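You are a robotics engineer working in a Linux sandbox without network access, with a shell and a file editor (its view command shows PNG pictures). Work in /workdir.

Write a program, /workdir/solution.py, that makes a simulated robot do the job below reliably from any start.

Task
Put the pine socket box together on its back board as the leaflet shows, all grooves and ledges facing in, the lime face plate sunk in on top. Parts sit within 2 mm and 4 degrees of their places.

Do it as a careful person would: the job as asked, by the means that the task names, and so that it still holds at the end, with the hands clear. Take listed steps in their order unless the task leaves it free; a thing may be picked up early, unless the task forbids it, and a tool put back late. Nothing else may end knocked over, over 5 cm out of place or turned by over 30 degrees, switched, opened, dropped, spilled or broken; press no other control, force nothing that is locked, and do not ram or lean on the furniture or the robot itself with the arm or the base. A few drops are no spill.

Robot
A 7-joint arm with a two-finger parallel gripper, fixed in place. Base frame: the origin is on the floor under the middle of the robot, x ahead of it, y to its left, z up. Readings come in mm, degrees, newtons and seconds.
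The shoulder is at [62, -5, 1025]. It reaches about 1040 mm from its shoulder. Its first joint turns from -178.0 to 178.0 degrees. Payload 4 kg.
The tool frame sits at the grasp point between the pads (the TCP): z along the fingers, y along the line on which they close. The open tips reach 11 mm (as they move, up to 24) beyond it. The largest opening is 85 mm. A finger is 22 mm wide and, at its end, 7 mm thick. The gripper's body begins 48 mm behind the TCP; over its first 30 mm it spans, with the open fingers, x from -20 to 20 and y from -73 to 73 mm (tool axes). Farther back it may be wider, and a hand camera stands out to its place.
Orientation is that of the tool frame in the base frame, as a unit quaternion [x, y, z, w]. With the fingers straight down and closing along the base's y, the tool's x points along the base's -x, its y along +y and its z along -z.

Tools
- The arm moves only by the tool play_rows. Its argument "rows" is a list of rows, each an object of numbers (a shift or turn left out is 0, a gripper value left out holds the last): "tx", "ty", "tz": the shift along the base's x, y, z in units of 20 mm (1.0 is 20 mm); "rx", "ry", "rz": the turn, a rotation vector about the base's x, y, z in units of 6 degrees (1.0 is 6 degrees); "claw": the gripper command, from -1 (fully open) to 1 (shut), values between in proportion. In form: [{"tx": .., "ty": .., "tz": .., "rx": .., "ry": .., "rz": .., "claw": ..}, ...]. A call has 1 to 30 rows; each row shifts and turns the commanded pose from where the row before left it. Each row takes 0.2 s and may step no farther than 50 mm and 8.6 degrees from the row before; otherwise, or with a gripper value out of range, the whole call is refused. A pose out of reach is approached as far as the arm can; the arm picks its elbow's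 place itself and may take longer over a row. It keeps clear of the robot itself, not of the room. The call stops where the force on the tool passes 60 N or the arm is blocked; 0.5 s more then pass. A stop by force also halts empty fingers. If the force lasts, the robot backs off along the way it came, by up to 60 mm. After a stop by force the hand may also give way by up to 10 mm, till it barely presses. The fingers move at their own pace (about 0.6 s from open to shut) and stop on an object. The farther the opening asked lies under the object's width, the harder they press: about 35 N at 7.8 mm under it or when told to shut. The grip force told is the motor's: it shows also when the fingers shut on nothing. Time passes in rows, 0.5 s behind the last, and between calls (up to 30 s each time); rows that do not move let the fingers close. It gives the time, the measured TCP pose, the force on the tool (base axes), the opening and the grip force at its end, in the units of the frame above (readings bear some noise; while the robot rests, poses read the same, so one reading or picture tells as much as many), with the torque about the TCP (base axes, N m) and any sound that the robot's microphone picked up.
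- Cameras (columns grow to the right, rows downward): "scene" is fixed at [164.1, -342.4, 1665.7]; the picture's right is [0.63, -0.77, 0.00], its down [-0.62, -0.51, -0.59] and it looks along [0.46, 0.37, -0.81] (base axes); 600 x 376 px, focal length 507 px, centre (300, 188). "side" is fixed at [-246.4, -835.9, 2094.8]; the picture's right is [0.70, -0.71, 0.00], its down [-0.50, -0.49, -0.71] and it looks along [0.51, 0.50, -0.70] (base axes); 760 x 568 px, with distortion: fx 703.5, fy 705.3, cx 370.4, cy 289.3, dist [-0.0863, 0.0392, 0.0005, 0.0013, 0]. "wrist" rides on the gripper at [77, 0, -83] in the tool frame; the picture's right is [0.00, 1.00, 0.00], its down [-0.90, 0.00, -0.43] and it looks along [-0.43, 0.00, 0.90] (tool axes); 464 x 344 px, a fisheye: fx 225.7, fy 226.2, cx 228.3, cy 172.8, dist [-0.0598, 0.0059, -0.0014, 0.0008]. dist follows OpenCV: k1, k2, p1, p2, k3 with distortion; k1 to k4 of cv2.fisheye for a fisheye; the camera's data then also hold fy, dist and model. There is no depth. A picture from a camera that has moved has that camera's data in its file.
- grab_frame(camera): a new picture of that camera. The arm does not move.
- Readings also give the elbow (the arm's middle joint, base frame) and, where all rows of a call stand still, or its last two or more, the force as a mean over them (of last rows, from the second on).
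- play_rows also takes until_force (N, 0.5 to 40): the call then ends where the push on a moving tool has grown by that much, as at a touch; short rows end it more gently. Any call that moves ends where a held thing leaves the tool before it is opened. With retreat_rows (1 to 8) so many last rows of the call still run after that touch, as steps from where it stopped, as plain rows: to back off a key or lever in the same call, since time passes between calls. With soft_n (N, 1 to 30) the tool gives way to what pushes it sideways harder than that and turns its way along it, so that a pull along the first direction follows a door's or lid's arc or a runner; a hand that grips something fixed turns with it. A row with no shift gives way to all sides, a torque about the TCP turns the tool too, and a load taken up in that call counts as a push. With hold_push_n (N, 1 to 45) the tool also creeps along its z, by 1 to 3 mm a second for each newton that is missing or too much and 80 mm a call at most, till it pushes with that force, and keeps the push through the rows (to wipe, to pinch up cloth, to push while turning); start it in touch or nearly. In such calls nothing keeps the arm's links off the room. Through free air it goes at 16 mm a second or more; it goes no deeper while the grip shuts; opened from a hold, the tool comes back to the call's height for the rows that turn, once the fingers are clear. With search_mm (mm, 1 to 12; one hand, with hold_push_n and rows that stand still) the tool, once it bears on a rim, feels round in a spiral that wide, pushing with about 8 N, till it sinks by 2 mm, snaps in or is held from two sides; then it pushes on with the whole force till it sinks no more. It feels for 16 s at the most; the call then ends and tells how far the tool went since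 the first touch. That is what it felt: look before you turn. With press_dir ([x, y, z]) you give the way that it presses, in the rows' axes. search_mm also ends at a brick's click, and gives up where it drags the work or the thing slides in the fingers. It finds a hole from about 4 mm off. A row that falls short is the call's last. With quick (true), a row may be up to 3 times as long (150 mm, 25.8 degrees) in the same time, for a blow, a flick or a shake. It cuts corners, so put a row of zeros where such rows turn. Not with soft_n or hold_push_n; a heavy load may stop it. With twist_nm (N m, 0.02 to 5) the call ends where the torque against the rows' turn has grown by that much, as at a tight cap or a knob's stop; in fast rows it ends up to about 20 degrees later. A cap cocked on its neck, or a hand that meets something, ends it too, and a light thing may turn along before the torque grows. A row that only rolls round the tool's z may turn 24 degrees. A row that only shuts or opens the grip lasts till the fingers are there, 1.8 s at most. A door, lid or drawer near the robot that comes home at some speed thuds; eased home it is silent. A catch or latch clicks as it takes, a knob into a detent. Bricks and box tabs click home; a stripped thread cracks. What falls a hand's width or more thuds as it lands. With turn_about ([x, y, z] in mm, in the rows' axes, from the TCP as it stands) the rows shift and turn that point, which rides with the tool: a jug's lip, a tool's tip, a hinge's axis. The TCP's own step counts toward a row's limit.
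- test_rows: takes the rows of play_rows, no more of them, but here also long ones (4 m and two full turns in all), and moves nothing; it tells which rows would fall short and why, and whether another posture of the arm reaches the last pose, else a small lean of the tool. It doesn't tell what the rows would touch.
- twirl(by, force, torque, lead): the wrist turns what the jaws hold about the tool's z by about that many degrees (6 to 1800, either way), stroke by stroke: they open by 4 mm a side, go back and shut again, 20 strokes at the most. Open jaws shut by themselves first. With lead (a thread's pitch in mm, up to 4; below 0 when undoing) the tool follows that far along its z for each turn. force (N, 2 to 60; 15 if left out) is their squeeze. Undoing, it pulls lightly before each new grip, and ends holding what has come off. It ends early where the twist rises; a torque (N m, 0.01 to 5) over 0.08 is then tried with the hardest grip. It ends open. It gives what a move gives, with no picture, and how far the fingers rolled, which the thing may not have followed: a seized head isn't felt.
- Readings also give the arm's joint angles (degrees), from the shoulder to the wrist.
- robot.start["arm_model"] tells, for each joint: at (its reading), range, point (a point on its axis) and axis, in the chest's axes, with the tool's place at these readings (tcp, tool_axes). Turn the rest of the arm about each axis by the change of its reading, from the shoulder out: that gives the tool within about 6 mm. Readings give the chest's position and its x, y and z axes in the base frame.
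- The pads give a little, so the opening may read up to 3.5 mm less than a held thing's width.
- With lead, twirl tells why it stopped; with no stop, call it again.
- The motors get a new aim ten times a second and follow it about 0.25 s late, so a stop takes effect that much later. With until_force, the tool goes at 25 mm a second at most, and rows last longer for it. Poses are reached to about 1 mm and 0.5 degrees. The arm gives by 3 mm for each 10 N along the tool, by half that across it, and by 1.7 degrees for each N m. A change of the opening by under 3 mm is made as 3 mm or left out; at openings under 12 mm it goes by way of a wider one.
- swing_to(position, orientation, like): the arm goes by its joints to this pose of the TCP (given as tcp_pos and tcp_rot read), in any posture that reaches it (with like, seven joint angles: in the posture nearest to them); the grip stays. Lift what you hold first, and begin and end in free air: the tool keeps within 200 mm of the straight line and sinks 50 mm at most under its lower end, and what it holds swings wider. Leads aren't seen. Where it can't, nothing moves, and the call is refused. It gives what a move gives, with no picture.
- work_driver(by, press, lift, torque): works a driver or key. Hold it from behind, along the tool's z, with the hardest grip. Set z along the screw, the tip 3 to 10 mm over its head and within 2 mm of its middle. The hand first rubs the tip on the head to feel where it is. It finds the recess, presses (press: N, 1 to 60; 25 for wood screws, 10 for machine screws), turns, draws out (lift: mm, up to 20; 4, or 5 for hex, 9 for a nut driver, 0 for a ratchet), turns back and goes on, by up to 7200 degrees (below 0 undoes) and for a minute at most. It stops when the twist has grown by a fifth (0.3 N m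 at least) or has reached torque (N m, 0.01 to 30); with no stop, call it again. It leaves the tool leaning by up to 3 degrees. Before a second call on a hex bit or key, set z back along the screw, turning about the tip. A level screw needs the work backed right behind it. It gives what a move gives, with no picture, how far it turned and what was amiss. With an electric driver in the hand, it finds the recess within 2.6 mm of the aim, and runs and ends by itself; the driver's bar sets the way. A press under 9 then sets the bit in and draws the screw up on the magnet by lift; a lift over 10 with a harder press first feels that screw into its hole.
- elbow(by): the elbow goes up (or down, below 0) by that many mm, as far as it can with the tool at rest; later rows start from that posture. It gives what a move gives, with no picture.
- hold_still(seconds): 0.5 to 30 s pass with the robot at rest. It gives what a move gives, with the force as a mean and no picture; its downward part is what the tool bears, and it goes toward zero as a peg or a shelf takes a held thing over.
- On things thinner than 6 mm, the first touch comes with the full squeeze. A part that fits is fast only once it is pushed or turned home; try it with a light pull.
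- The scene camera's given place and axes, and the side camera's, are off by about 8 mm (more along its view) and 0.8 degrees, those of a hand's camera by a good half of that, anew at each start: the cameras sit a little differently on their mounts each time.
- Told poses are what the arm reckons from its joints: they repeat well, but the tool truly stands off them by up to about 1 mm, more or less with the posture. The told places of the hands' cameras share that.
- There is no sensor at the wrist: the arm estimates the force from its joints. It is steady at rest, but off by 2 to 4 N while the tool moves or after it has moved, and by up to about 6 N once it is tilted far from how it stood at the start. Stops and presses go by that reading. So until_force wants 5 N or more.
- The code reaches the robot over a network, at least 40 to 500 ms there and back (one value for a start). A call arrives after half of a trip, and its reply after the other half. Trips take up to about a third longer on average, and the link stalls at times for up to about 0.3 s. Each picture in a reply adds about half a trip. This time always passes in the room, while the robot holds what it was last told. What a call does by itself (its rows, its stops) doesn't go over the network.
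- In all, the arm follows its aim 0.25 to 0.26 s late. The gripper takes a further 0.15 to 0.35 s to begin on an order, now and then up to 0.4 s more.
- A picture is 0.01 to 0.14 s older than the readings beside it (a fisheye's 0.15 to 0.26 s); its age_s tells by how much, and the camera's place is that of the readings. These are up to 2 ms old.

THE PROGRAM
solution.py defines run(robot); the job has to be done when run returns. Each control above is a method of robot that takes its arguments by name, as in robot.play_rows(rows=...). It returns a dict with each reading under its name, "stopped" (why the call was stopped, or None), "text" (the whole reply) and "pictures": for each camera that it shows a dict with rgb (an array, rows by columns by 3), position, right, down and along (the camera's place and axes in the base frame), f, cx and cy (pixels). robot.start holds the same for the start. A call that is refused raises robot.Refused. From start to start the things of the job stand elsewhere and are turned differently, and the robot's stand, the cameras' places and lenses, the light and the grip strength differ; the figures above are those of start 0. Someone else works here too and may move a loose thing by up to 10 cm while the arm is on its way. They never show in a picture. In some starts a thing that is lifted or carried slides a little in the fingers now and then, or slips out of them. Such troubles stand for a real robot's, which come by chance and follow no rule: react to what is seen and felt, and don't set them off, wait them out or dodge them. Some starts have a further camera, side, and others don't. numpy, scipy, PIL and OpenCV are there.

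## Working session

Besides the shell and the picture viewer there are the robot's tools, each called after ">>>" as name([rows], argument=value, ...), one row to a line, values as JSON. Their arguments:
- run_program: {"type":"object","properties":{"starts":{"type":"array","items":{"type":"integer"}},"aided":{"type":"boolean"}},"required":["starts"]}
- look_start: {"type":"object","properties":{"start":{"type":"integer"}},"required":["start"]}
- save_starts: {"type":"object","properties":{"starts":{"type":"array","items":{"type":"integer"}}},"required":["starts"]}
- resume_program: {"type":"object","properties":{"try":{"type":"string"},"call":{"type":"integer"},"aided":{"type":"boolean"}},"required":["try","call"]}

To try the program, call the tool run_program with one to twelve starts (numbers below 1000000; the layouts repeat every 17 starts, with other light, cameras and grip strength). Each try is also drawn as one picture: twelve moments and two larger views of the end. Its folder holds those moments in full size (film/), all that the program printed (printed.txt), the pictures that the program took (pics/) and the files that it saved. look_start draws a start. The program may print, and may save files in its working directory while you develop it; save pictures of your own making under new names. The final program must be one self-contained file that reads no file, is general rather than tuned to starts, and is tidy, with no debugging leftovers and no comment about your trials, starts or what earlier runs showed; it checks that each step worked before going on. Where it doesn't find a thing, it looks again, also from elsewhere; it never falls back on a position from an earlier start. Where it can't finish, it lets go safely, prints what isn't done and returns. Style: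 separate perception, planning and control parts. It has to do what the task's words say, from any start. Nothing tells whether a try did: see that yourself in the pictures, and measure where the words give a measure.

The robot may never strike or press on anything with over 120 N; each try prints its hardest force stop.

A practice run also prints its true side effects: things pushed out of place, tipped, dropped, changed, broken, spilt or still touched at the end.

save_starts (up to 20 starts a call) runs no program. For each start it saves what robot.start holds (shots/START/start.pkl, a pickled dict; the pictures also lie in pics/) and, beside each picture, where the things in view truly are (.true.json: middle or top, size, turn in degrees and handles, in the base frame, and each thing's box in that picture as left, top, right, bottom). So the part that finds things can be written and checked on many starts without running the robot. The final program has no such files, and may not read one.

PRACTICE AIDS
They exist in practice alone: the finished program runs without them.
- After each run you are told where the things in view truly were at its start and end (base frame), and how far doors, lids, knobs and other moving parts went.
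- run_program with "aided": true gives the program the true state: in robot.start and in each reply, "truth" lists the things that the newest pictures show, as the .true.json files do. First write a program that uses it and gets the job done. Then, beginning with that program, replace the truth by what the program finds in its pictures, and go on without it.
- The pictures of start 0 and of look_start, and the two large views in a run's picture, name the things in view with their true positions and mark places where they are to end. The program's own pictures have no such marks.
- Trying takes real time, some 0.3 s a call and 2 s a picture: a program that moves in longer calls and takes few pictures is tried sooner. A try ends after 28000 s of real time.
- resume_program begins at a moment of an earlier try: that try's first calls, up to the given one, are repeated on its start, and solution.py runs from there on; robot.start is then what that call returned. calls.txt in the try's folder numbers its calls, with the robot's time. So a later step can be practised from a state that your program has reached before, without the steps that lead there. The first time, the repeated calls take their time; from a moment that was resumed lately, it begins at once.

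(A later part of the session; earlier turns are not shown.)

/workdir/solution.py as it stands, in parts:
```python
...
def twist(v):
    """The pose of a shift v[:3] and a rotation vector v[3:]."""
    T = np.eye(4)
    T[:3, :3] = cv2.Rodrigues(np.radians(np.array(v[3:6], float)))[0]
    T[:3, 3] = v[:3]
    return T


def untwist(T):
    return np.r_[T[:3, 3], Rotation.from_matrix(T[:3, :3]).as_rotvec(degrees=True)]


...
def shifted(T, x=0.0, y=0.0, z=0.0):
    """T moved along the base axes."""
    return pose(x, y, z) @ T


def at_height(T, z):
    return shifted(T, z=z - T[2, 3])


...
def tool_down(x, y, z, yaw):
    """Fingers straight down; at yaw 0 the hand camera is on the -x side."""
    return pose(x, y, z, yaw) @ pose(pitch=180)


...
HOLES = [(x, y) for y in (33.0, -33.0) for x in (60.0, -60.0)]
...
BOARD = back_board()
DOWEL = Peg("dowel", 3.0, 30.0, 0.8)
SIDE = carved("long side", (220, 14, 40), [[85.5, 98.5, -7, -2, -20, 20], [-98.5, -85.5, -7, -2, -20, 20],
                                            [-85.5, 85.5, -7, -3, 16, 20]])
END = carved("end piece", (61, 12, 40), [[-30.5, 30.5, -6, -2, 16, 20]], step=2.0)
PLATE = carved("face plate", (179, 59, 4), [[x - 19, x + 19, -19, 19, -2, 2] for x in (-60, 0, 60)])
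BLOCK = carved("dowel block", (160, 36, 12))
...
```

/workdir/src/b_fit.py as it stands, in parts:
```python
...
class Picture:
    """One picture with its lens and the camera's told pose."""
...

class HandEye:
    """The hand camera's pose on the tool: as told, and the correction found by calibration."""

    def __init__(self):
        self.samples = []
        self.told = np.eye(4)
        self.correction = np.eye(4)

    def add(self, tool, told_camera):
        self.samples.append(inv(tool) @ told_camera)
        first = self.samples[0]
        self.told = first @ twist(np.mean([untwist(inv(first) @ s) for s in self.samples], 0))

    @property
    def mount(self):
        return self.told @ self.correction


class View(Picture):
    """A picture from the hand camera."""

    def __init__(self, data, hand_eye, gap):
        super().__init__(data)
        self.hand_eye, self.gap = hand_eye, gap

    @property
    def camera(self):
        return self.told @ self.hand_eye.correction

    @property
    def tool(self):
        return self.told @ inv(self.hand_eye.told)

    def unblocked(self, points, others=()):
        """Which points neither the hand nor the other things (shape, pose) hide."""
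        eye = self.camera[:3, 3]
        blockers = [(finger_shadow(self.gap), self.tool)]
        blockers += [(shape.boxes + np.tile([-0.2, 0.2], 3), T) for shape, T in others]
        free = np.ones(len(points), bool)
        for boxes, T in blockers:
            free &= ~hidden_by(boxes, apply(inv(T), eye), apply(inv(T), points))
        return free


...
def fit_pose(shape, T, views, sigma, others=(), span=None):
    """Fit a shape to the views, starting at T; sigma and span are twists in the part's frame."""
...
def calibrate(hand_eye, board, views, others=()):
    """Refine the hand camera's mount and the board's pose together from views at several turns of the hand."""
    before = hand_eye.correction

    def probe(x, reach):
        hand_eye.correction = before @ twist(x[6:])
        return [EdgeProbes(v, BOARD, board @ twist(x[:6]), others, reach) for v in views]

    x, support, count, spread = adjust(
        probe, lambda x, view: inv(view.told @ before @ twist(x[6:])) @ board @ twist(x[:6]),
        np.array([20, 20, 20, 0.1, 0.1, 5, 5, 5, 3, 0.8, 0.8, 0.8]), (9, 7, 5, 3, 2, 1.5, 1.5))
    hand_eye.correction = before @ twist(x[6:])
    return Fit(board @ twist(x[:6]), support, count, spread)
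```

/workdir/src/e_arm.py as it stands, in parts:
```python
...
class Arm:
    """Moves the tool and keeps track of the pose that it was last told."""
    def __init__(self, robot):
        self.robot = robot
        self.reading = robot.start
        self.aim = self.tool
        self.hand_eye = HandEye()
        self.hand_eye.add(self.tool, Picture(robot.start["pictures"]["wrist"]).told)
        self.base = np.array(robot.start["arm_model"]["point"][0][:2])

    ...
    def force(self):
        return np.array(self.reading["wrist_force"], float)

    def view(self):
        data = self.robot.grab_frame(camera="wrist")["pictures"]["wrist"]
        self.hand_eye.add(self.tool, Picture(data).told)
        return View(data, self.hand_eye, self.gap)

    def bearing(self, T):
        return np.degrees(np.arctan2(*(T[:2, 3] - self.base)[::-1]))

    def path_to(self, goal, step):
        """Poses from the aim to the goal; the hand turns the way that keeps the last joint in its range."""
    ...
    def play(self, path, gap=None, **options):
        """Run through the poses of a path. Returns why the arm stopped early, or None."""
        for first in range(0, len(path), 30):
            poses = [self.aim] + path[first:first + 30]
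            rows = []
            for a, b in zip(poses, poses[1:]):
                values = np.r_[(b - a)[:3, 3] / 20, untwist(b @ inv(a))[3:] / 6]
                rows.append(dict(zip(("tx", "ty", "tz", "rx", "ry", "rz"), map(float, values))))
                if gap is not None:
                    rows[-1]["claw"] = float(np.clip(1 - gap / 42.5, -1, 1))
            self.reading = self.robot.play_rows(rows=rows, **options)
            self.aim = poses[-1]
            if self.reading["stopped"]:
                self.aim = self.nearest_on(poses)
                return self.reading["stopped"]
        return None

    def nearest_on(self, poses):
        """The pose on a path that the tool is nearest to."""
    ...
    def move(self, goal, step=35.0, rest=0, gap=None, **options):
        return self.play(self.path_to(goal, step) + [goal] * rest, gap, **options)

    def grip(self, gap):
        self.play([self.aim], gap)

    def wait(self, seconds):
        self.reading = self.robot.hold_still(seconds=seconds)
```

View /workdir/tmp/b.png

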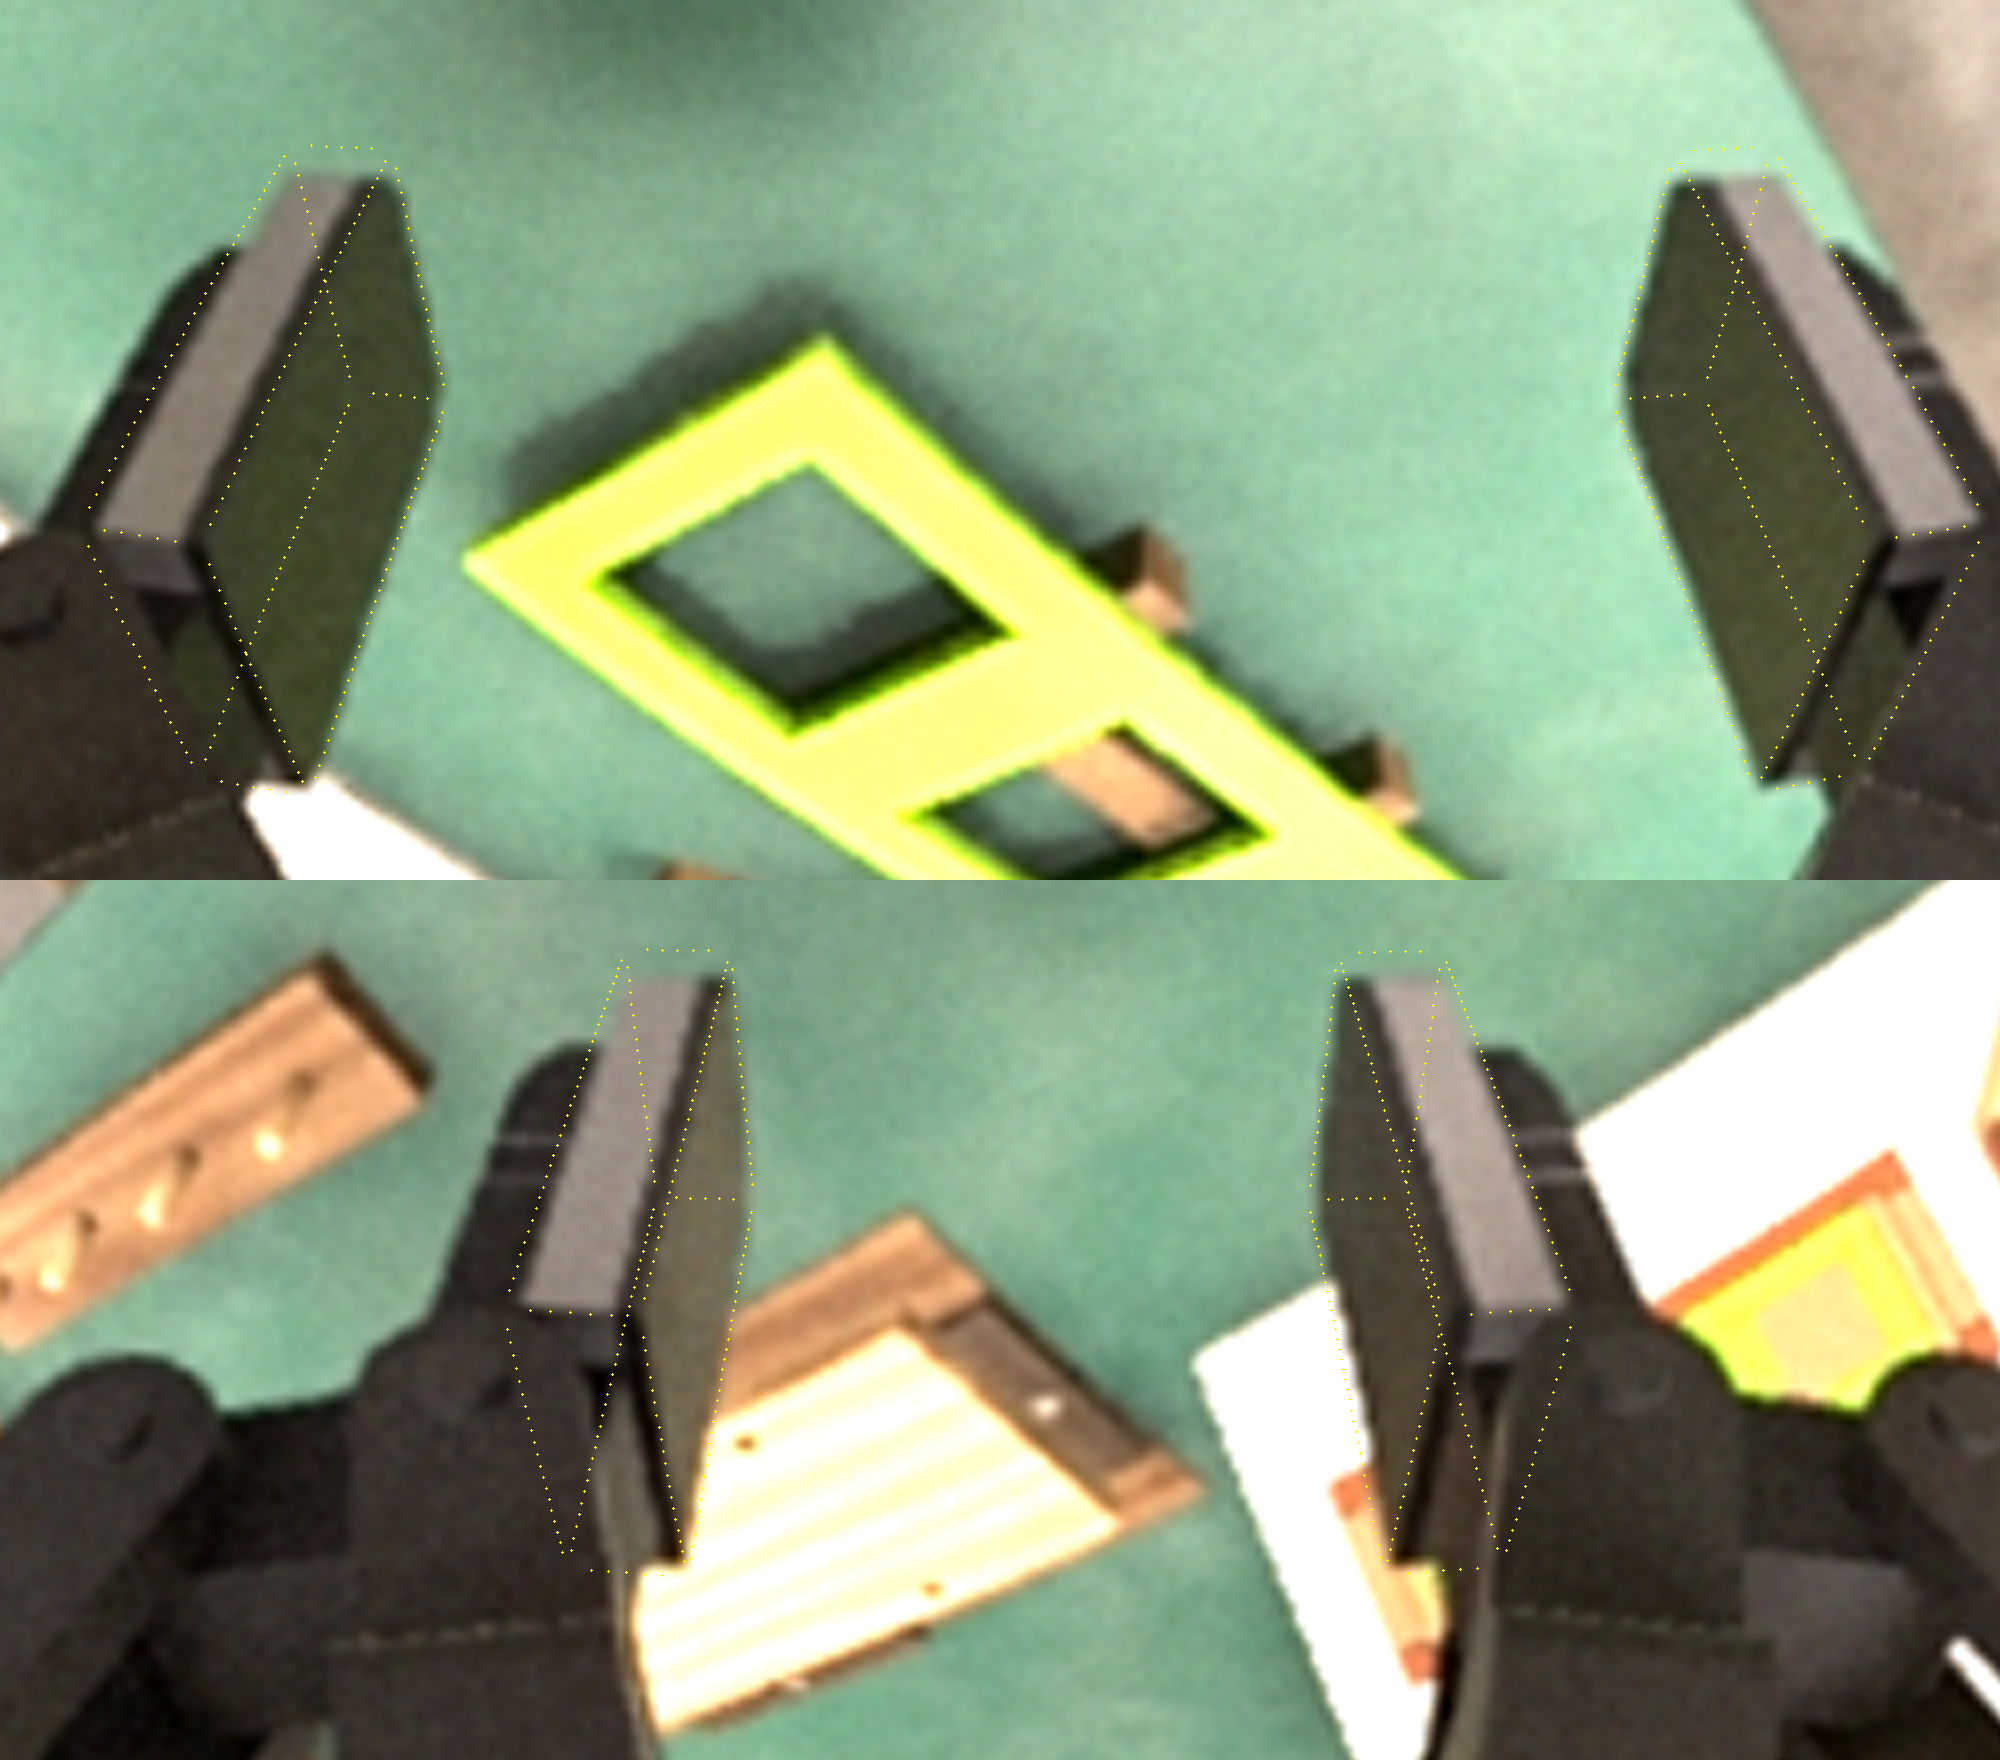

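```bash
cd /workdir; python - <<'E'
import re
s=open('src/b_fit.py').read()
a=s.index('class HandEye:'); b=s.index('    def unblocked')
s=s[:a]+'''class HandEye:
    """Relates the hand camera's told pose to the tool.

    told pose = offset * tool * mount, and true pose = tool * mount * correction.
    """

    def __init__(self):
        self.pairs = []
        self.offset, self.mount, self.correction = np.eye(4), np.eye(4), np.eye(4)

    def solve(self):
        """Offset and mount from the recorded pairs of tool pose and told camera pose."""
        tools, cameras = (np.array(side) for side in zip(*self.pairs))
        design = np.vstack([np.c_[np.eye(3)[:, :2], T[:3, :3]] for T in tools] + [0.05 * np.eye(5)[:2]])
        values = np.linalg.lstsq(design, np.r_[(cameras - tools)[:, :3, 3].ravel(), 0, 0], rcond=None)[0]
        self.offset, self.mount = pose(*values[:2]), pose(*values[2:])
        self.mount[:3, :3] = Rotation.from_matrix((inv(tools) @ cameras)[:, :3, :3]).mean().as_matrix()


class View(Picture):
    """A picture from the hand camera."""

    def __init__(self, data, hand_eye, gap):
        super().__init__(data)
        self.hand_eye, self.gap = hand_eye, gap

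    @property
    def uncorrected(self):
        return inv(self.hand_eye.offset) @ self.told

    @property
    def camera(self):
        return self.uncorrected @ self.hand_eye.correction

    @property
    def tool(self):
        return self.uncorrected @ inv(self.hand_eye.mount)

'''+s[b:]
s=s.replace("inv(view.told @ before @ twist(x[6:]))","inv(view.uncorrected @ before @ twist(x[6:]))")
s=s.replace("    before = hand_eye.correction\n","    hand_eye.solve()\n    before = hand_eye.correction\n")
open('src/b_fit.py','w').write(s)
s=open('src/e_arm.py').read()
s=s.replace('''        self.hand_eye.add(self.tool, Picture(robot.start["pictures"]["wrist"]).told)
''','''        self.hand_eye.pairs.append((self.tool, Picture(robot.start["pictures"]["wrist"]).told))
        self.hand_eye.solve()
        self.rests = 1
''')
s=s.replace('''    def view(self):
        data = self.robot.grab_frame(camera="wrist")["pictures"]["wrist"]
        self.hand_eye.add(self.tool, Picture(data).told)
        return View(data, self.hand_eye, self.gap)
''','''    def view(self):
        """A picture from the hand camera, taken with the tool at rest in free air."""
        self.wait(0.6)
        self.rests += 1
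        self.aim = self.aim @ twist(untwist(inv(self.aim) @ self.tool) / self.rests)
        view = View(self.robot.grab_frame(camera="wrist")["pictures"]["wrist"], self.hand_eye, self.gap)
        self.hand_eye.pairs.append((self.tool, view.told))
        return view
''')
s=s.replace('''            if self.reading["stopped"]:
                self.aim = self.nearest_on(poses)
                return self.reading["stopped"]
''','''            stop = self.reading["stopped"] or ("out of reach" in self.reading["text"] and "out of reach")
            if stop or "hold_push_n" in options:
                self.aim, self.rests = self.nearest_on(poses) if "until_force" in options else self.tool, 0
                return stop or None
''')
open('src/e_arm.py','w').write(s)
E
cat > dev/dbg.py <<'E'


import pickle as _pk
np.set_printoptions(precision=2, suppress=True, linewidth=200)
_LOG = []
_view0 = Arm.view
def _view(self, name=''):
    grab = self.robot.grab_frame; got = {}
    class _R:
        def __getattr__(s, k): return getattr(robot, k)
        def grab_frame(s, **k): got['r'] = grab(**k); return got['r']
    robot = self.robot; self.robot = _R()
    try: v = _view0(self)
    finally: self.robot = robot
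    r = got['r']; data = r["pictures"]["wrist"]; h = self.hand_eye
    v.n = len(_LOG); v.truth = r.get('truth')
    _LOG.append(1)
    with open('views.pkl', 'ab') as f:
        _pk.dump(dict(n=v.n, name=name, pic=data, gap=self.gap, tool=self.tool, he=(h.offset, h.mount, h.correction), truth=v.truth), f)
    cv2.imwrite(f'v{v.n:03d}_{name}.png', data['rgb'][:, :, ::-1])
    return v
Arm.view = _view
def rep(a, tag):
    r = a.reading
    print(f"{tag:8s} t={r['time_s']:.1f} p={a.tool[:3,3]} err={(a.tool-a.aim)[:3,3]} {untwist(a.tool@inv(a.aim))[3:]} F={a.force} M={r['torque']} gap={a.gap} {r['grasp_force']} {(r['stopped'] or '')[:150]}", [l for l in r['text'].split('\n')[9:] if not l.startswith(('chest', 'joints', 'stopped in', 'elbow'))])
def P4(T): return np.r_[T[:3, 3], Rotation.from_matrix(T[:3, :3]).as_euler('ZYX', degrees=True)]
E
cat > dev/e6.py <<'E'
FLAT = (5, 5, 3, .1, .1, 5)
def aim_at(point, yaw, height, back=None, side=0, pitch=0):
    back = 77 - .3 * (height + 83) if back is None else back
    return tool_down(point[0], point[1], point[2], yaw) @ pose(pitch=pitch) @ pose(-back, side, -height)
def run(robot):
    a = Arm(robot)
    a.move(tool_down(450, 200, 1000, 180))
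    board = pose(670, -25, 755, 90)
    vs = []
    for yaw, h, side, pitch in ((90, 90, 50, 0), (135, 130, -40, 0), (180, 70, 0, 25), (180, 70, 50, 0), (270, 90, 50, 0), (270, 110, -40, -10)):
        a.move(aim_at(board[:3, 3], yaw, h, None, side, pitch)); vs.append(a.view('cal'))
    f = calibrate(a.hand_eye, board, vs); board = f.pose
    print(P4(board), f.support, f.spread, untwist(a.hand_eye.correction), a.hand_eye.offset[:3, 3])
    table = board[2, 3] - 15
    placed = []
    def place(shape, H, T, tag, depth, others, push=12):
        """T: seated pose; depth: how far above it the first contact is"""
        nonlocal board
        G = T @ inv(H)
        a.move(at_height(a.aim, 860)); a.move(at_height(G, 860)); a.move(shifted(G, z=depth + 6), step=15); v = a.view(tag + '_hover'); rep(a, 'hover')
        f = fit_pose(shape, v.tool @ H, [v], (2, 2, 2, 2, 2, 2), others); print('held', P4(inv(v.tool @ H) @ f.pose), f.support, f.count, f.spread)
        f = fit_pose(BOARD, board, [v], FLAT, others + [(shape, v.tool @ H)]); print('board', P4(inv(board) @ f.pose), f.support, f.count, f.spread)
        a.move(shifted(G, z=-6), step=1.5, until_force=6); rep(a, 'down'); print('  above', a.tool[2, 3] - G[2, 3])
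        if a.tool[2, 3] - G[2, 3] > 1.5:
            a.play([a.aim] * 2, hold_push_n=push, search_mm=4); rep(a, 'search'); print('  above', a.tool[2, 3] - G[2, 3])
        for j in range(4):
            a.move(shifted(a.aim, z=-3), step=1); rep(a, 'push'); print('  above', a.tool[2, 3] - G[2, 3])
            if a.force[2] > 15: break
        a.move(at_height(a.aim, a.tool[2, 3] + .5), step=3); rep(a, 'relax')
        a.grip(a.gap + 14); rep(a, 'open'); a.move(shifted(a.aim, z=70)); v = a.view(tag + '_after')
        f = fit_pose(shape, T, [v], (2, 2, 2, 2, 2, 2), others); print('placed', P4(inv(T) @ f.pose), f.support, f.count, f.spread)
        placed.append((shape, T))
    def pick(shape, T, H, gap, tag, others=(), fit=True):
        a.move(at_height(a.aim, 860)); a.move(at_height(T @ inv(H), 860), gap=gap); vs = []
        for up in (70, 28):
            a.move(shifted(T @ inv(H), z=up), gap=gap); vs.append(a.view(tag + '_pre'))
            if fit:
                f = fit_pose(shape, T, vs, (3, 3, .3, .05, .05, 3), others, span=(3, 3, 0, 0, 0, 2)); T = f.pose; print(tag, P4(T), f.support, f.count, f.spread)
        a.move(T @ inv(H), step=5, rest=2, until_force=8); rep(a, 'pre')
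        a.grip(0); rep(a, 'grip'); H2 = inv(a.tool) @ T; print('H', P4(inv(H) @ H2))
        a.move(shifted(a.aim, z=14), step=3); rep(a, 'lift'); a.move(shifted(a.aim, z=30)); v = a.view(tag + '_held')
        H2[1, 3] = H[1, 3]; H2[:3, :3] = H[:3, :3]
        f = fit_pose(shape, v.tool @ H2, [v], (2, 2, 2, 2, 2, 2), others); print('held', P4(inv(v.tool @ H2) @ f.pose), f.support, f.count, f.spread)
        return H2
    blk = pose(506, -35, table + 6, -95); vs = []
    for yaw in (180, 265):
        a.move(aim_at(blk[:3, 3], yaw, 100)); vs.append(a.view('block'))
    f = fit_pose(BLOCK, blk, vs, (3, 3, .3, .05, .05, 3), span=(3, 3, 0, 0, 0, 2)); blk = f.pose; print('block', P4(blk), f.support)
    for k, (hx, hy) in enumerate(HOLES):
        D = blk @ pose(-60 + 40 * k, 0, 13)
        H = inv(tool_down(0, 0, 24.3, 0))
        H = pick(DOWEL, D, H, 24, 'dowel', [(BLOCK, blk)], fit=False)
        place(DOWEL, H, board @ pose(hx, hy, 6, 90), 'dowel', 9, list(placed))
    for (x, y, yaw), T in zip(((597, -189, 166), (692, -267, 7)), (pose(0, -33, 20, 180), pose(0, 33, 20, 0))):
        H = inv(tool_down(-15, 0, 24.3, 0 if yaw > 90 else 180)) if yaw > 90 else inv(tool_down(15, 0, 24.3, 180))
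        H = pick(SIDE, pose(x, y, table + 20, yaw), H, 36, 'side')
        place(SIDE, H, board @ T, 'side', 21, list(placed))
    for (x, y, yaw), T, g in zip(((495, 217, 52 - 90), (647, 363, -159 - 90)), (pose(-92, 0, 20, 90), pose(92, 0, 20, -90)), (0, 180)):
        H = inv(tool_down(0, 0, 24.3, g))
        H = pick(END, pose(x, y, table + 20, yaw), H, 34, 'end')
        place(END, H, board @ T, 'end', 40, list(placed))
    H = inv(tool_down(30, 0, 24.3 - 6, 270))
    H = pick(PLATE, pose(580, 345, table + 14, -90), H, 34, 'plate')
    place(PLATE, H, board @ pose(0, 0, 38, 180), 'plate', 4, list(placed))
    for yaw, h, pitch in ((180, 60, 0), (180, 60, 25), (270, 60, 0), (90, 60, 0)):
        a.move(at_height(a.aim, 880)); a.move(aim_at(np.array([570, 345, 760]), yaw, h + 30, 30, 0, pitch)); a.view('rest')
E
cat src/a_geometry.py src/b_fit.py src/e_arm.py dev/dbg.py dev/e6.py > solution.py; python -c "import solution"
```

```text
(no output)
```

>>> run_program(starts=[0])

```text
start 0: the program ran to its end; ended at 531 s after 304 calls; force stops 0; side effects: none; picture: runs/008_start0/film.png
truly, at the start (base frame, mm): dowel middle [507.0, -15.0, 759.0], turned -95.0 degrees; dowel middle [504.0, -54.0, 759.0], turned -95.0 degrees; dowel middle [501.0, -94.0, 759.0], turned -95.0 degrees; long side middle [597.0, -189.0, 760.0], turned 166.0 degrees; end piece middle [495.0, 217.0, 760.0], turned 52.0 degrees; long side middle [692.0, -267.0, 760.0], turned 7.0 degrees; end piece middle [647.0, 363.0, 760.0], turned -159.0 degrees; lime face plate middle [580.0, 345.0, 754.0], turned -90.0 degrees; plate rest middle [580.0, 345.0, 746.0], turned -90.0 degrees; dowel block middle [506.0, -35.0, 746.0], turned -95.0 degrees; socket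 box leaflet middle [781.0, 335.0, 873.0], turned -90.0 degrees
truly, at the end (base frame, mm): long side middle [705.0, -24.0, 775.0], turned -90.0 degrees; end piece middle [670.0, -116.0, 775.0], turned -90.0 degrees; long side middle [637.0, -24.0, 775.0], turned 90.0 degrees; end piece middle [670.0, 68.0, 775.0], turned 90.0 degrees; lime face plate middle [670.0, -24.0, 794.0], turned -90.0 degrees; plate rest middle [580.0, 345.0, 746.0], turned -90.0 degrees; socket box leaflet middle [781.0, 335.0, 873.0], turned -90.0 degrees; red tape gun middle [508.0, 652.0, 769.0], turned 5.0 degrees; back board middle [671.0, -25.0, 749.0], turned -90.0 degrees; dowel block middle [505.0, -34.0, 746.0], turned -94.0 degrees
 0.64  1.29  0.27  1.02 -1.29] 0.8854072141290804 124 [0.81 0.41 1.23 1.26 1.08 0.19]
plate [579.92 345.31 753.12 -90.14  -0.     0.  ] 0.696242269470781 397 [0.06 0.07 0.14 0.05 0.05 0.06]
plate [579.93 345.31 753.17 -90.12  -0.01  -0.02] 0.6878154808149795 705 [0.05 0.05 0.09 0.05 0.04 0.04]
pre      t=471.3 p=[580.1 315.2 771.4] err=[ 0.23 -0.11 -0.07] [-0.11 -0.02  0.12] F=[ 2.8 -0.9 -1. ] M=[0.06, 0.44, 0.16] gap=34.0 0.0  []
grip     t=472.9 p=[580.3 315.1 771.7] err=[ 0.43 -0.21  0.23] [0.35 0.21 0.01] F=[ 2.4 -1.2 -2.6] M=[0.1, 0.32, 0.12] gap=21.2 34.9  []
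H [-0.1  -0.36 -0.41 -0.01 -0.35  0.21]
lift     t=474.8 p=[579.5 315.4 785.4] err=[-0.37  0.09 -0.07] [0.35 0.21 0.12] F=[ 1.6 -0.9 -4.4] M=[0.05, 0.17, 0.0] gap=21.2 34.5  []
held [-0.26  0.    0.11  0.03 -0.48  0.83] 0.778520101625422 228 [0.1  0.09 0.11 0.28 0.12 0.07]
hover    t=485.5 p=[669.5 -54.4 820.4] err=[-0.54  0.23 -0.16] [ 0.21 -0.1   0.11] F=[ 1.1 -3.2 -1.4] M=[0.41, 0.2, 0.21] gap=21.2 34.7  []
held [-0.2   0.01 -0.01 -0.04 -0.45  0.76] 0.8053010709765842 228 [0.1  0.09 0.12 0.26 0.13 0.07]
board [ 0.  0.  0. -0.  0. -0.] 0.0 0 [5.  5.  3.  0.1 0.1 5. ]
down     t=489.2 p=[670.3 -54.4 812. ] err=[0.18 0.26 0.  ] [ 0.36 -0.11  0.12] F=[ 1.2 -1.1 -0.9] M=[0.21, 0.25, 0.18] gap=21.2 34.7 stopped in row 11: the force on the tool changed by as much as was asked; the commanded pose now lies on the row's line, as far along as the tool got []
  above 1.4033407642551765
push     t=490.9 p=[670.4 -54.4 811.9] err=[0.28 0.26 2.9 ] [ 0.36 -0.11  0.12] F=[0.6 0.  3.1] M=[0.15, 0.33, 0.17] gap=21.2 35.0  []
  above 1.3033407642551538
push     t=492.4 p=[670.4 -54.4 811.9] err=[0.28 0.26 5.9 ] [ 0.36 -0.11  0.12] F=[ 0.6 -1.2  7. ] M=[0.3, 0.5, 0.15] gap=21.2 34.8  []
  above 1.3033407642551538
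push     t=493.9 p=[671.8 -54.5 811.8] err=[1.68 0.16 8.8 ] [ 0.36 -0.11  0.12] F=[ 1.2 -0.1 10.9] M=[0.21, 0.68, 0.09] gap=21.2 35.0  []
  above 1.203340764255131
push     t=495.4 p=[672.  -54.5 811.5] err=[ 1.88  0.16 11.5 ] [ 0.24 -0.23  0.12] F=[ 0.1 -1.2 14.6] M=[0.26, 0.59, 0.13] gap=21.2 35.1  []
  above 0.9033407642551765
relax    t=497.3 p=[669.4 -54.4 811.6] err=[-0.72  0.26 -0.4 ] [ 0.24 -0.23  0.12] F=[ 1.  -2.5 -3.5] M=[0.43, 0.11, 0.09] gap=21.2 34.8  []
open     t=498.8 p=[669.6 -54.5 811.6] err=[-0.52  0.16 -0.4 ] [ 0.24 -0.11  0.12] F=[ 1.  -2.4 -3.6] M=[0.48, 0.13, 0.11] gap=34.8 0.3  []
placed [-0.52 -0.13  1.26 -0.05  0.01 -0.01] 0.7565126022397229 345 [0.08 0.09 0.19 0.28 0.18 0.09]
```

```bash
cd /workdir; sed -e 's/stopped in row [0-9]*: the force on the tool changed by as much as was asked; the commanded pose now lies on the row.s line, as far along as the tool got/TOUCH/' -e 's/ M=\[[^]]*\]//' runs/008_start0/printed.txt | grep -v -E "^(relax|open|lift|pre )" | cut -c1-210 | awk '/^push/{printf "%s | ", $0; next}1' | sed -E 's/err=\[[^]]*\] \[[^]]*\]//; s/ +/ /g' | head -150
```

```text
[670. -24.72 753.86 89.86 0.04 -0.11] 0.9510520427084345 [0.05 0.03 0.14 0.07 0.04 0.05 0.15 0.15 0.15 0.05 0.04 0.05] [-2.07 2.81 0.49 -0.01 -0.5 0.02] [-1.07 -1.97 0. ]
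block [505.41 -34.35 744.4 -94.72 0.01 0. ] 0.8950347163418986
grip t=58.2 p=[511.1 25. 781.2] F=[ 2.6 -1.1 -0.6] gap=6.0 33.2 []
H [-0.38 -0.85 0.51 -0.26 -0. -0.16]
held [ 1.05 0.45 -0.15 0. -1.52 -0.12] 0.7032538998632877 25 [1.07 0.15 1.51 0.59 0.98 2. ]
hover t=71.0 p=[637.6 35. 797.6] F=[ 0.2 -1. -3.7] gap=6.0 33.1 []
held [ 0.58 0.32 0.06 0. -0.69 -0.29] 0.6660292809317567 27 [1.06 0.16 1.49 0.62 0.95 2. ]
board [-0.15 0.26 0.28 0.04 0.04 -0. ] 0.9614249638101786 206 [0.09 0.04 0.11 0.09 0.07 0.04]
down t=74.2 p=[637.5 34.9 791.9] F=[ 0.4 -0.1 -3.5] gap=6.0 33.1 TOUCH []
 above 8.346549129455298
search t=92.5 p=[637.9 33.9 782.3] F=[2.6 2.7 4. ] gap=6.0 32.7 ['the tool went since the first touch: [0.3, -1.1, -0.4]']
 above -1.2534508705447251
push t=94.0 p=[637.9 33.9 782.2] F=[0.7 2.5 8.7] gap=6.0 33.2 [] | above -1.3534508705446342
push t=95.5 p=[638. 33.9 782.2] F=[-1.2 2.1 13.7] gap=6.0 33.1 [] | above -1.3534508705446342
push t=97.0 p=[638.3 33.9 781.7] F=[-1.1 3. 16.7] gap=6.0 32.8 [] | above -1.8534508705446342
placed [ 1.72 1.08 -0.71 0.04 -3.53 -0.21] 0.8478030673675159 64 [0.74 0.08 1.73 0.5 0.68 2. ]
grip t=119.0 p=[506.8 -14.2 781. ] F=[ 1.6 -1.5 -2.3] gap=6.0 33.3 []
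H [ 0.23 0.38 0.7 -0.26 -0.06 0.25]
held [ 0.89 0.27 0.14 -0.01 -1.2 0.36] 0.6875192135068315 27 [1.07 0.19 1.48 0.71 0.93 2. ]
hover t=132.1 p=[636.9 -84.5 798.7] F=[ 2.7 0.9 -2.7] gap=6.0 33.1 []
held [-0.01 0.2 0.54 0.01 1.55 0.51] 0.5928613590784807 28 [1.04 0.21 1.45 0.77 0.98 2. ]
board [-0.8 -0.65 0.06 0.08 -0.02 -0.01] 0.9495458276246965 197 [0.09 0.05 0.11 0.09 0.07 0.04]
down t=135.2 p=[636.8 -84.2 789.9] F=[ 0.2 0.9 -1.1] gap=6.0 32.3 TOUCH []
 above 6.464214919732854
search t=153.3 p=[638. -86.4 782.1] F=[2.1 3.9 8.4] gap=6.0 33.2 ['the tool went since the first touch: [1.2, -1.7, -0.5]']
 above -1.335785080267101
push t=154.8 p=[638.1 -86.5 782.1] F=[ 1. 4.5 12.3] gap=6.0 32.9 [] | above -1.335785080267101
push t=156.3 p=[638.4 -86.4 781.6] F=[-0.2 4.2 16.3] gap=6.0 33.1 [] | above -1.835785080267101
placed [ 0.87 1.05 -1.25 0.03 -3.97 -0.79] 0.7765985686384755 64 [0.74 0.09 1.74 0.54 0.69 2. ]
grip t=178.2 p=[503.5 -53.9 781.6] F=[-0.3 -2. -3. ] gap=6.0 33.4 []
H [ 0.4 0.2 0.1 -0.1 -0.08 -0.24]
held [0.4 0.04 1.34 0.01 1.11 1.01] 0.7481909682766874 27 [1.02 0.16 1.45 0.61 0.85 2. ]
hover t=191.0 p=[703.7 35.2 799.4] F=[ 0.8 0.2 -0.9] gap=6.0 32.5 []
held [-1.12 -0.21 0.41 0. 2.45 -0.38] 0.7385010353281648 30 [1.04 0.15 1.46 0.65 1.01 2. ]
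board [-0.49 0.07 0.34 1.37 0. 0.01] 0.9665844775155445 122 [0.15 0.12 0.18 0.1 0.09 0.07]
down t=194.4 p=[703.8 35.3 792.5] F=[ 0.2 -1.3 -0.4] gap=6.0 33.0 TOUCH []
 above 8.409495943174534
search t=199.4 p=[700.8 35.5 783.5] F=[ 0.8 -0.8 -0.9] gap=6.0 32.7 stopped in row 2: it sank and bears again, or is held from two sides; the commanded pose is now the measured o
 above -0.5905040568254663
push t=200.9 p=[701. 35.5 783.4] F=[-0.1 -1.1 2.9] gap=6.0 33.0 [] | above -0.690504056825489
push t=202.4 p=[701.3 35.5 783.4] F=[-2.3 -1. 7.6] gap=6.0 32.9 [] | above -0.690504056825489
push t=203.9 p=[701.9 35.4 783.5] F=[-3.8 -1. 11.8] gap=6.0 32.5 [] | above -0.5905040568254663
push t=205.5 p=[702.4 35.4 783.3] F=[-4.3 -0.8 15.1] gap=6.0 33.3 [] | above -0.7905040568255117
placed [ 1.12 -0.53 0.5 0.01 4.09 0.17] 0.6924889975901805 64 [0.72 0.11 1.76 0.76 0.84 2. ]
grip t=227.2 p=[500.9 -93.9 781.5] F=[ 2.1 -0.3 -2.6] gap=6.0 33.3 []
H [ 0.29 -0.47 0.19 -0.1 -0. -0.16]
held [ 0.88 0.81 0.26 0.03 1.47 -0.28] 0.7030695074674583 42 [1.06 0.1 1.51 0.51 0.94 2. ]
hover t=240.1 p=[703.1 -85. 798.8] F=[-0.3 -0.6 -2. ] gap=6.0 32.5 []
held [ 0.61 0.07 0.09 0.02 -0.71 -0.61] 0.672620447714965 28 [1.09 0.18 1.48 0.71 1.08 2. ]
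board [0.21 0.1 0.5 1.14 0.01 0.02] 0.9699669334245059 118 [0.13 0.12 0.19 0.1 0.09 0.07]
down t=244.6 p=[703.2 -85.2 783.4] F=[ 1.7 -0.9 -2.4] gap=6.0 33.1 TOUCH []
 above -0.6691852825202886
push t=246.3 p=[703.4 -85.2 783.4] F=[ 0.3 -0.8 2. ] gap=6.0 32.7 [] | above -0.6691852825202886
push t=247.8 p=[703.8 -85.1 783.3] F=[-1.2 -0.6 6.5] gap=6.0 33.4 [] | above -0.7691852825203114
push t=249.3 p=[704.2 -85.1 783.2] F=[-3.4 -0.3 10.6] gap=6.0 33.0 [] | above -0.8691852825202204
push t=250.8 p=[704.4 -85.3 783.1] F=[-3.5 0.1 14.2] gap=6.0 33.2 [] | above -0.9691852825202432
placed [0.06 0.53 0.08 0.03 3.78 0.69] 0.6709438248621873 64 [0.75 0.12 1.76 0.78 0.86 2. ]
side [ 597.15 -189.15 759.01 165.75 -0. -0. ] 0.7394856799467552 272 [0.16 0.05 0.27 0.05 0.05 0.04]
side [ 597.01 -189.25 759.05 165.71 -0. -0.01] 0.7701561127453481 435 [0.11 0.04 0.25 0.05 0.05 0.03]
grip t=271.7 p=[ 611.5 -192.7 783.6] F=[ 1.4 -0.8 -1.9] gap=14.0 34.0 []
H [-0.11 0.28 -0.25 -0.04 0.01 0.1 ]
held [ 0.47 0.1 0.34 -0.1 0.34 0.52] 0.8071470051847824 121 [0.11 0.16 0.54 0.38 0.33 0.08]
hover t=284.9 p=[702.4 -9.4 825.5] F=[ 2.2 0.3 -2.3] gap=14.0 35.0 []
held [ 0.38 0.17 -0.26 -0.04 0.25 0.33] 0.8288460503565702 120 [0.09 0.17 0.54 0.4 0.32 0.08]
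board [-0.35 0.48 0.06 0.17 0.01 -0. ] 0.9839549858331708 63 [0.39 1.34 2.88 0.1 0.1 0.12]
down t=291.1 p=[703. -9.5 798.5] F=[ 2.5 -2.3 -1.7] gap=14.0 35.1 TOUCH []
 above 0.031182271401576145
push t=292.8 p=[703.3 -9.5 798.4] F=[ 1. -2.7 2.5] gap=14.0 34.2 [] | above -0.06881772859844659
push t=294.3 p=[703.5 -9.4 798.4] F=[-0.7 -2.6 7.1] gap=14.0 34.8 [] | above -0.06881772859844659
push t=295.8 p=[703.8 -9.3 798.1] F=[-1.1 -1.2 10.5] gap=14.0 34.5 [] | above -0.3688177285984011
push t=297.4 p=[704.1 -9.3 798. ] F=[-1.6 -1.9 14. ] gap=14.0 34.7 [] | above -0.46881772859842386
placed [-0.41 -0.23 0.48 -0.29 0.33 -0.02] 0.8434213319470241 215 [0.16 0.14 0.67 0.42 0.46 0.04]
side [ 691.75 -266.82 758.96 6.74 0. -0. ] 0.8912743018738242 207 [0.16 0.05 0.27 0.05 0.05 0.04]
side [ 691.62 -266.84 759.07 6.75 0. -0.01] 0.8675818587861387 373 [0.11 0.04 0.25 0.05 0.05 0.03]
grip t=320.5 p=[ 706.9 -265.3 783.3] F=[ 1.4 -2.1 -1.7] gap=14.0 34.4 []
H [-0.35 0.24 0.07 0.1 0. -0.01]
held [-0.33 -0.2 -0.23 -0.01 0.01 0.07] 0.8450743785016344 129 [0.07 0.14 0.52 0.33 0.3 0.07]
hover t=334.1 p=[637.1 -9.3 824.4] F=[ 1.8 -1.3 -3.2] gap=14.0 34.8 []
held [-0.39 -0.17 -0.48 -0.16 -0.19 -0.08] 0.8646267933399143 129 [0.07 0.14 0.52 0.32 0.31 0.07]
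board [-0.42 -0. -0.02 0.06 0. -0. ] 0.9971234466064007 15 [0.41 5. 2.99 0.1 0.1 0.52]
down t=340.1 p=[638.1 -9.6 798.4] F=[ 2. -1.8 -2.7] gap=14.0 34.9 TOUCH []
 above 0.38251602853029
push t=341.8 p=[638.1 -9.6 798.4] F=[ 0. -2. 1.8] gap=14.0 35.3 [] | above 0.38251602853029
push t=343.4 p=[638.2 -9.5 798.4] F=[-0.6 -2.9 6.1] gap=14.0 34.9 [] | above 0.38251602853029
push t=344.9 p=[638.4 -9.5 798.3] F=[-2. -3. 11.1] gap=14.0 34.5 [] | above 0.28251602853026725
push t=346.4 p=[638.6 -9.4 798.3] F=[-2.6 -2.4 15.1] gap=14.0 34.8 [] | above 0.28251602853026725
placed [-0.51 -0.25 0.16 -0.21 0.14 -0.8 ] 0.8812879056960803 209 [0.17 0.34 0.73 1.04 0.52 0.04]
end [494.85 217.2 758.93 -38.66 -0. -0. ] 0.8547286377192164 165 [0.2 0.06 0.28 0.05 0.05 0.16]
end [494.74 217.08 758.99 -38.44 -0.01 -0.02] 0.8205442117954991 300 [0.16 0.04 0.26 0.05 0.05 0.11]
grip t=369.4 p=[494.1 217.7 783. ] F=[ 1.7 -1.1 0.7] gap=12.0 35.0 []
H [ 0.95 -0.11 0.29 0.25 -0.15 -0.09]
held [-0.16 -0.03 0.19 -0.08 -0.64 -0.14] 0.9168120142028178 132 [0.24 0.07 0.4 0.21 0.31 0.12]
hover t=383.1 p=[ 670.9 -115.5 844.2] F=[ 0.8 0.2 -4.3] gap=12.0 35.0 []
held [ 0.36 0.03 -0.27 -0.19 -0.92 0.12] 0.8998916992162972 102 [0.26 0.09 0.4 0.22 0.34 0.15]
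board [ 0.36 -1.13 -0.33 0.08 -0. 0. ] 0.7891165512395615 96 [0.17 0.12 0.35 0.1 0.1 0.09]
down t=392.5 p=[ 671. -115.9 797.9] F=[ 0.4 -2. -1.1] gap=12.0 34.3 TOUCH []
 above -0.03150250391070131
push t=394.1 p=[ 671.4 -115.8 797.8] F=[ 0.5 -2.5 2.6] gap=12.0 35.5 [] | above -0.13150250391072404
push t=395.6 p=[ 671.5 -115.9 797.7] F=[ 0.1 -1.5 6.6] gap=12.0 35.1 [] | above -0.2315025039106331
push t=397.1 p=[ 671.7 -115.6 797.9] F=[-1.6 -1.5 10.8] gap=12.0 34.9 [] | above -0.03150250391070131
push t=398.6 p=[ 672.1 -115.7 797.8] F=[-3.2 -1.3 15.2] gap=12.0 34.9 [] | above -0.13150250391072404
placed [-1.05 -1.02 0.47 0.04 0.28 -0.24] 0.8402961604005355 123 [0.8 0.42 1.2 1.34 1.05 0.19]
end [646.96 363.11 758.93 111.53 -0. 0. ] 0.8146624133171106 135 [0.2 0.07 0.29 0.05 0.05 0.17]
end [646.84 363.07 759.17 111.29 0. 0.01] 0.828271895524952 270 [0.15 0.04 0.25 0.05 0.05 0.11]
grip t=422.7 p=[647. 363.1 784. ] F=[ 2.5 -3.4 -2.3] gap=12.0 34.8 []
H [-0.08 0.14 -0.53 0.1 0.26 -0.02]
held [-0.03 0.13 0.2 -0.44 0.02 0.59] 0.8177370014604265 102 [0.27 0.1 0.42 0.22 0.33 0.18]
hover t=435.7 p=[670.8 67.6 845. ] F=[ 1. -0.6 -2.6] gap=12.0 34.9 []
held [-0.62 -0.07 -0.23 -0.27 -0.5 0.36] 0.8180048552421795 104 [0.24 0.1 0.39 0.24 0.36 0.17]
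board [-0.33 0.23 0.01 0.79 -0. 0. ] 0.8569697466679094 40 [0.31 0.81 2.97 0.1 0.1 0.43]
down t=445.0 p=[671.3 67.8 799.1] F=[ 1.2 -4. 1.1] gap=12.0 35.5 TOUCH []
 above 0.46345181351807696
push t=446.6 p=[671.5 67.9 798.9] F=[ 0.8 -4.8 5.5] gap=12.0 35.0 [] | above 0.2634518135180315
push t=448.1 p=[671.6 67.9 798.9] F=[ 0.4 -4.2 9.4] gap=12.0 35.1 [] | above 0.2634518135180315
push t=449.6 p=[671.8 68. 798.8] F=[-1.1 -4.7 13.9] gap=12.0 34.3 [] | above 0.16345181351800875
push t=451.1 p=[672.4 68. 798.7] F=[-2.8 -4.8 17.9] gap=12.0 34.6 [] | above 0.0634518135180997
placed [ 0.37 0.64 1.29 0.27 1.02 -1.29] 0.8854072141290804 124 [0.81 0.41 1.23 1.26 1.08 0.19]
plate [579.92 345.31 753.12 -90.14 -0. 0. ] 0.696242269470781 397 [0.06 0.07 0.14 0.05 0.05 0.06]
plate [579.93 345.31 753.17 -90.12 -0.01 -0.02] 0.6878154808149795 705 [0.05 0.05 0.09 0.05 0.04 0.04]
grip t=472.9 p=[580.3 315.1 771.7] F=[ 2.4 -1.2 -2.6] gap=21.2 34.9 []
H [-0.1 -0.36 -0.41 -0.01 -0.35 0.21]
held [-0.26 0. 0.11 0.03 -0.48 0.83] 0.778520101625422 228 [0.1 0.09 0.11 0.28 0.12 0.07]
hover t=485.5 p=[669.5 -54.4 820.4] F=[ 1.1 -3.2 -1.4] gap=21.2 34.7 []
held [-0.2 0.01 -0.01 -0.04 -0.45 0.76] 0.8053010709765842 228 [0.1 0.09 0.12 0.26 0.13 0.07]
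board [ 0. 0. 0. -0. 0. -0.] 0.0 0 [5. 5. 3. 0.1 0.1 5. ]
down t=489.2 p=[670.3 -54.4 812. ] F=[ 1.2 -1.1 -0.9] gap=21.2 34.7 TOUCH []
 above 1.4033407642551765
push t=490.9 p=[670.4 -54.4 811.9] F=[0.6 0. 3.1] gap=21.2 35.0 [] | above 1.3033407642551538
push t=492.4 p=[670.4 -54.4 811.9] F=[ 0.6 -1.2 7. ] gap=21.2 34.8 [] | above 1.3033407642551538
push t=493.9 p=[671.8 -54.5 811.8] F=[ 1.2 -0.1 10.9] gap=21.2 35.0 [] | above 1.203340764255131
push t=495.4 p=[672. -54.5 811.5] F=[ 0.1 -1.2 14.6] gap=21.2 35.1 [] | above 0.9033407642551765
placed [-0.52 -0.13 1.26 -0.05 0.01 -0.01] 0.7565126022397229 345 [0.08 0.09 0.19 0.28 0.18 0.09]
```

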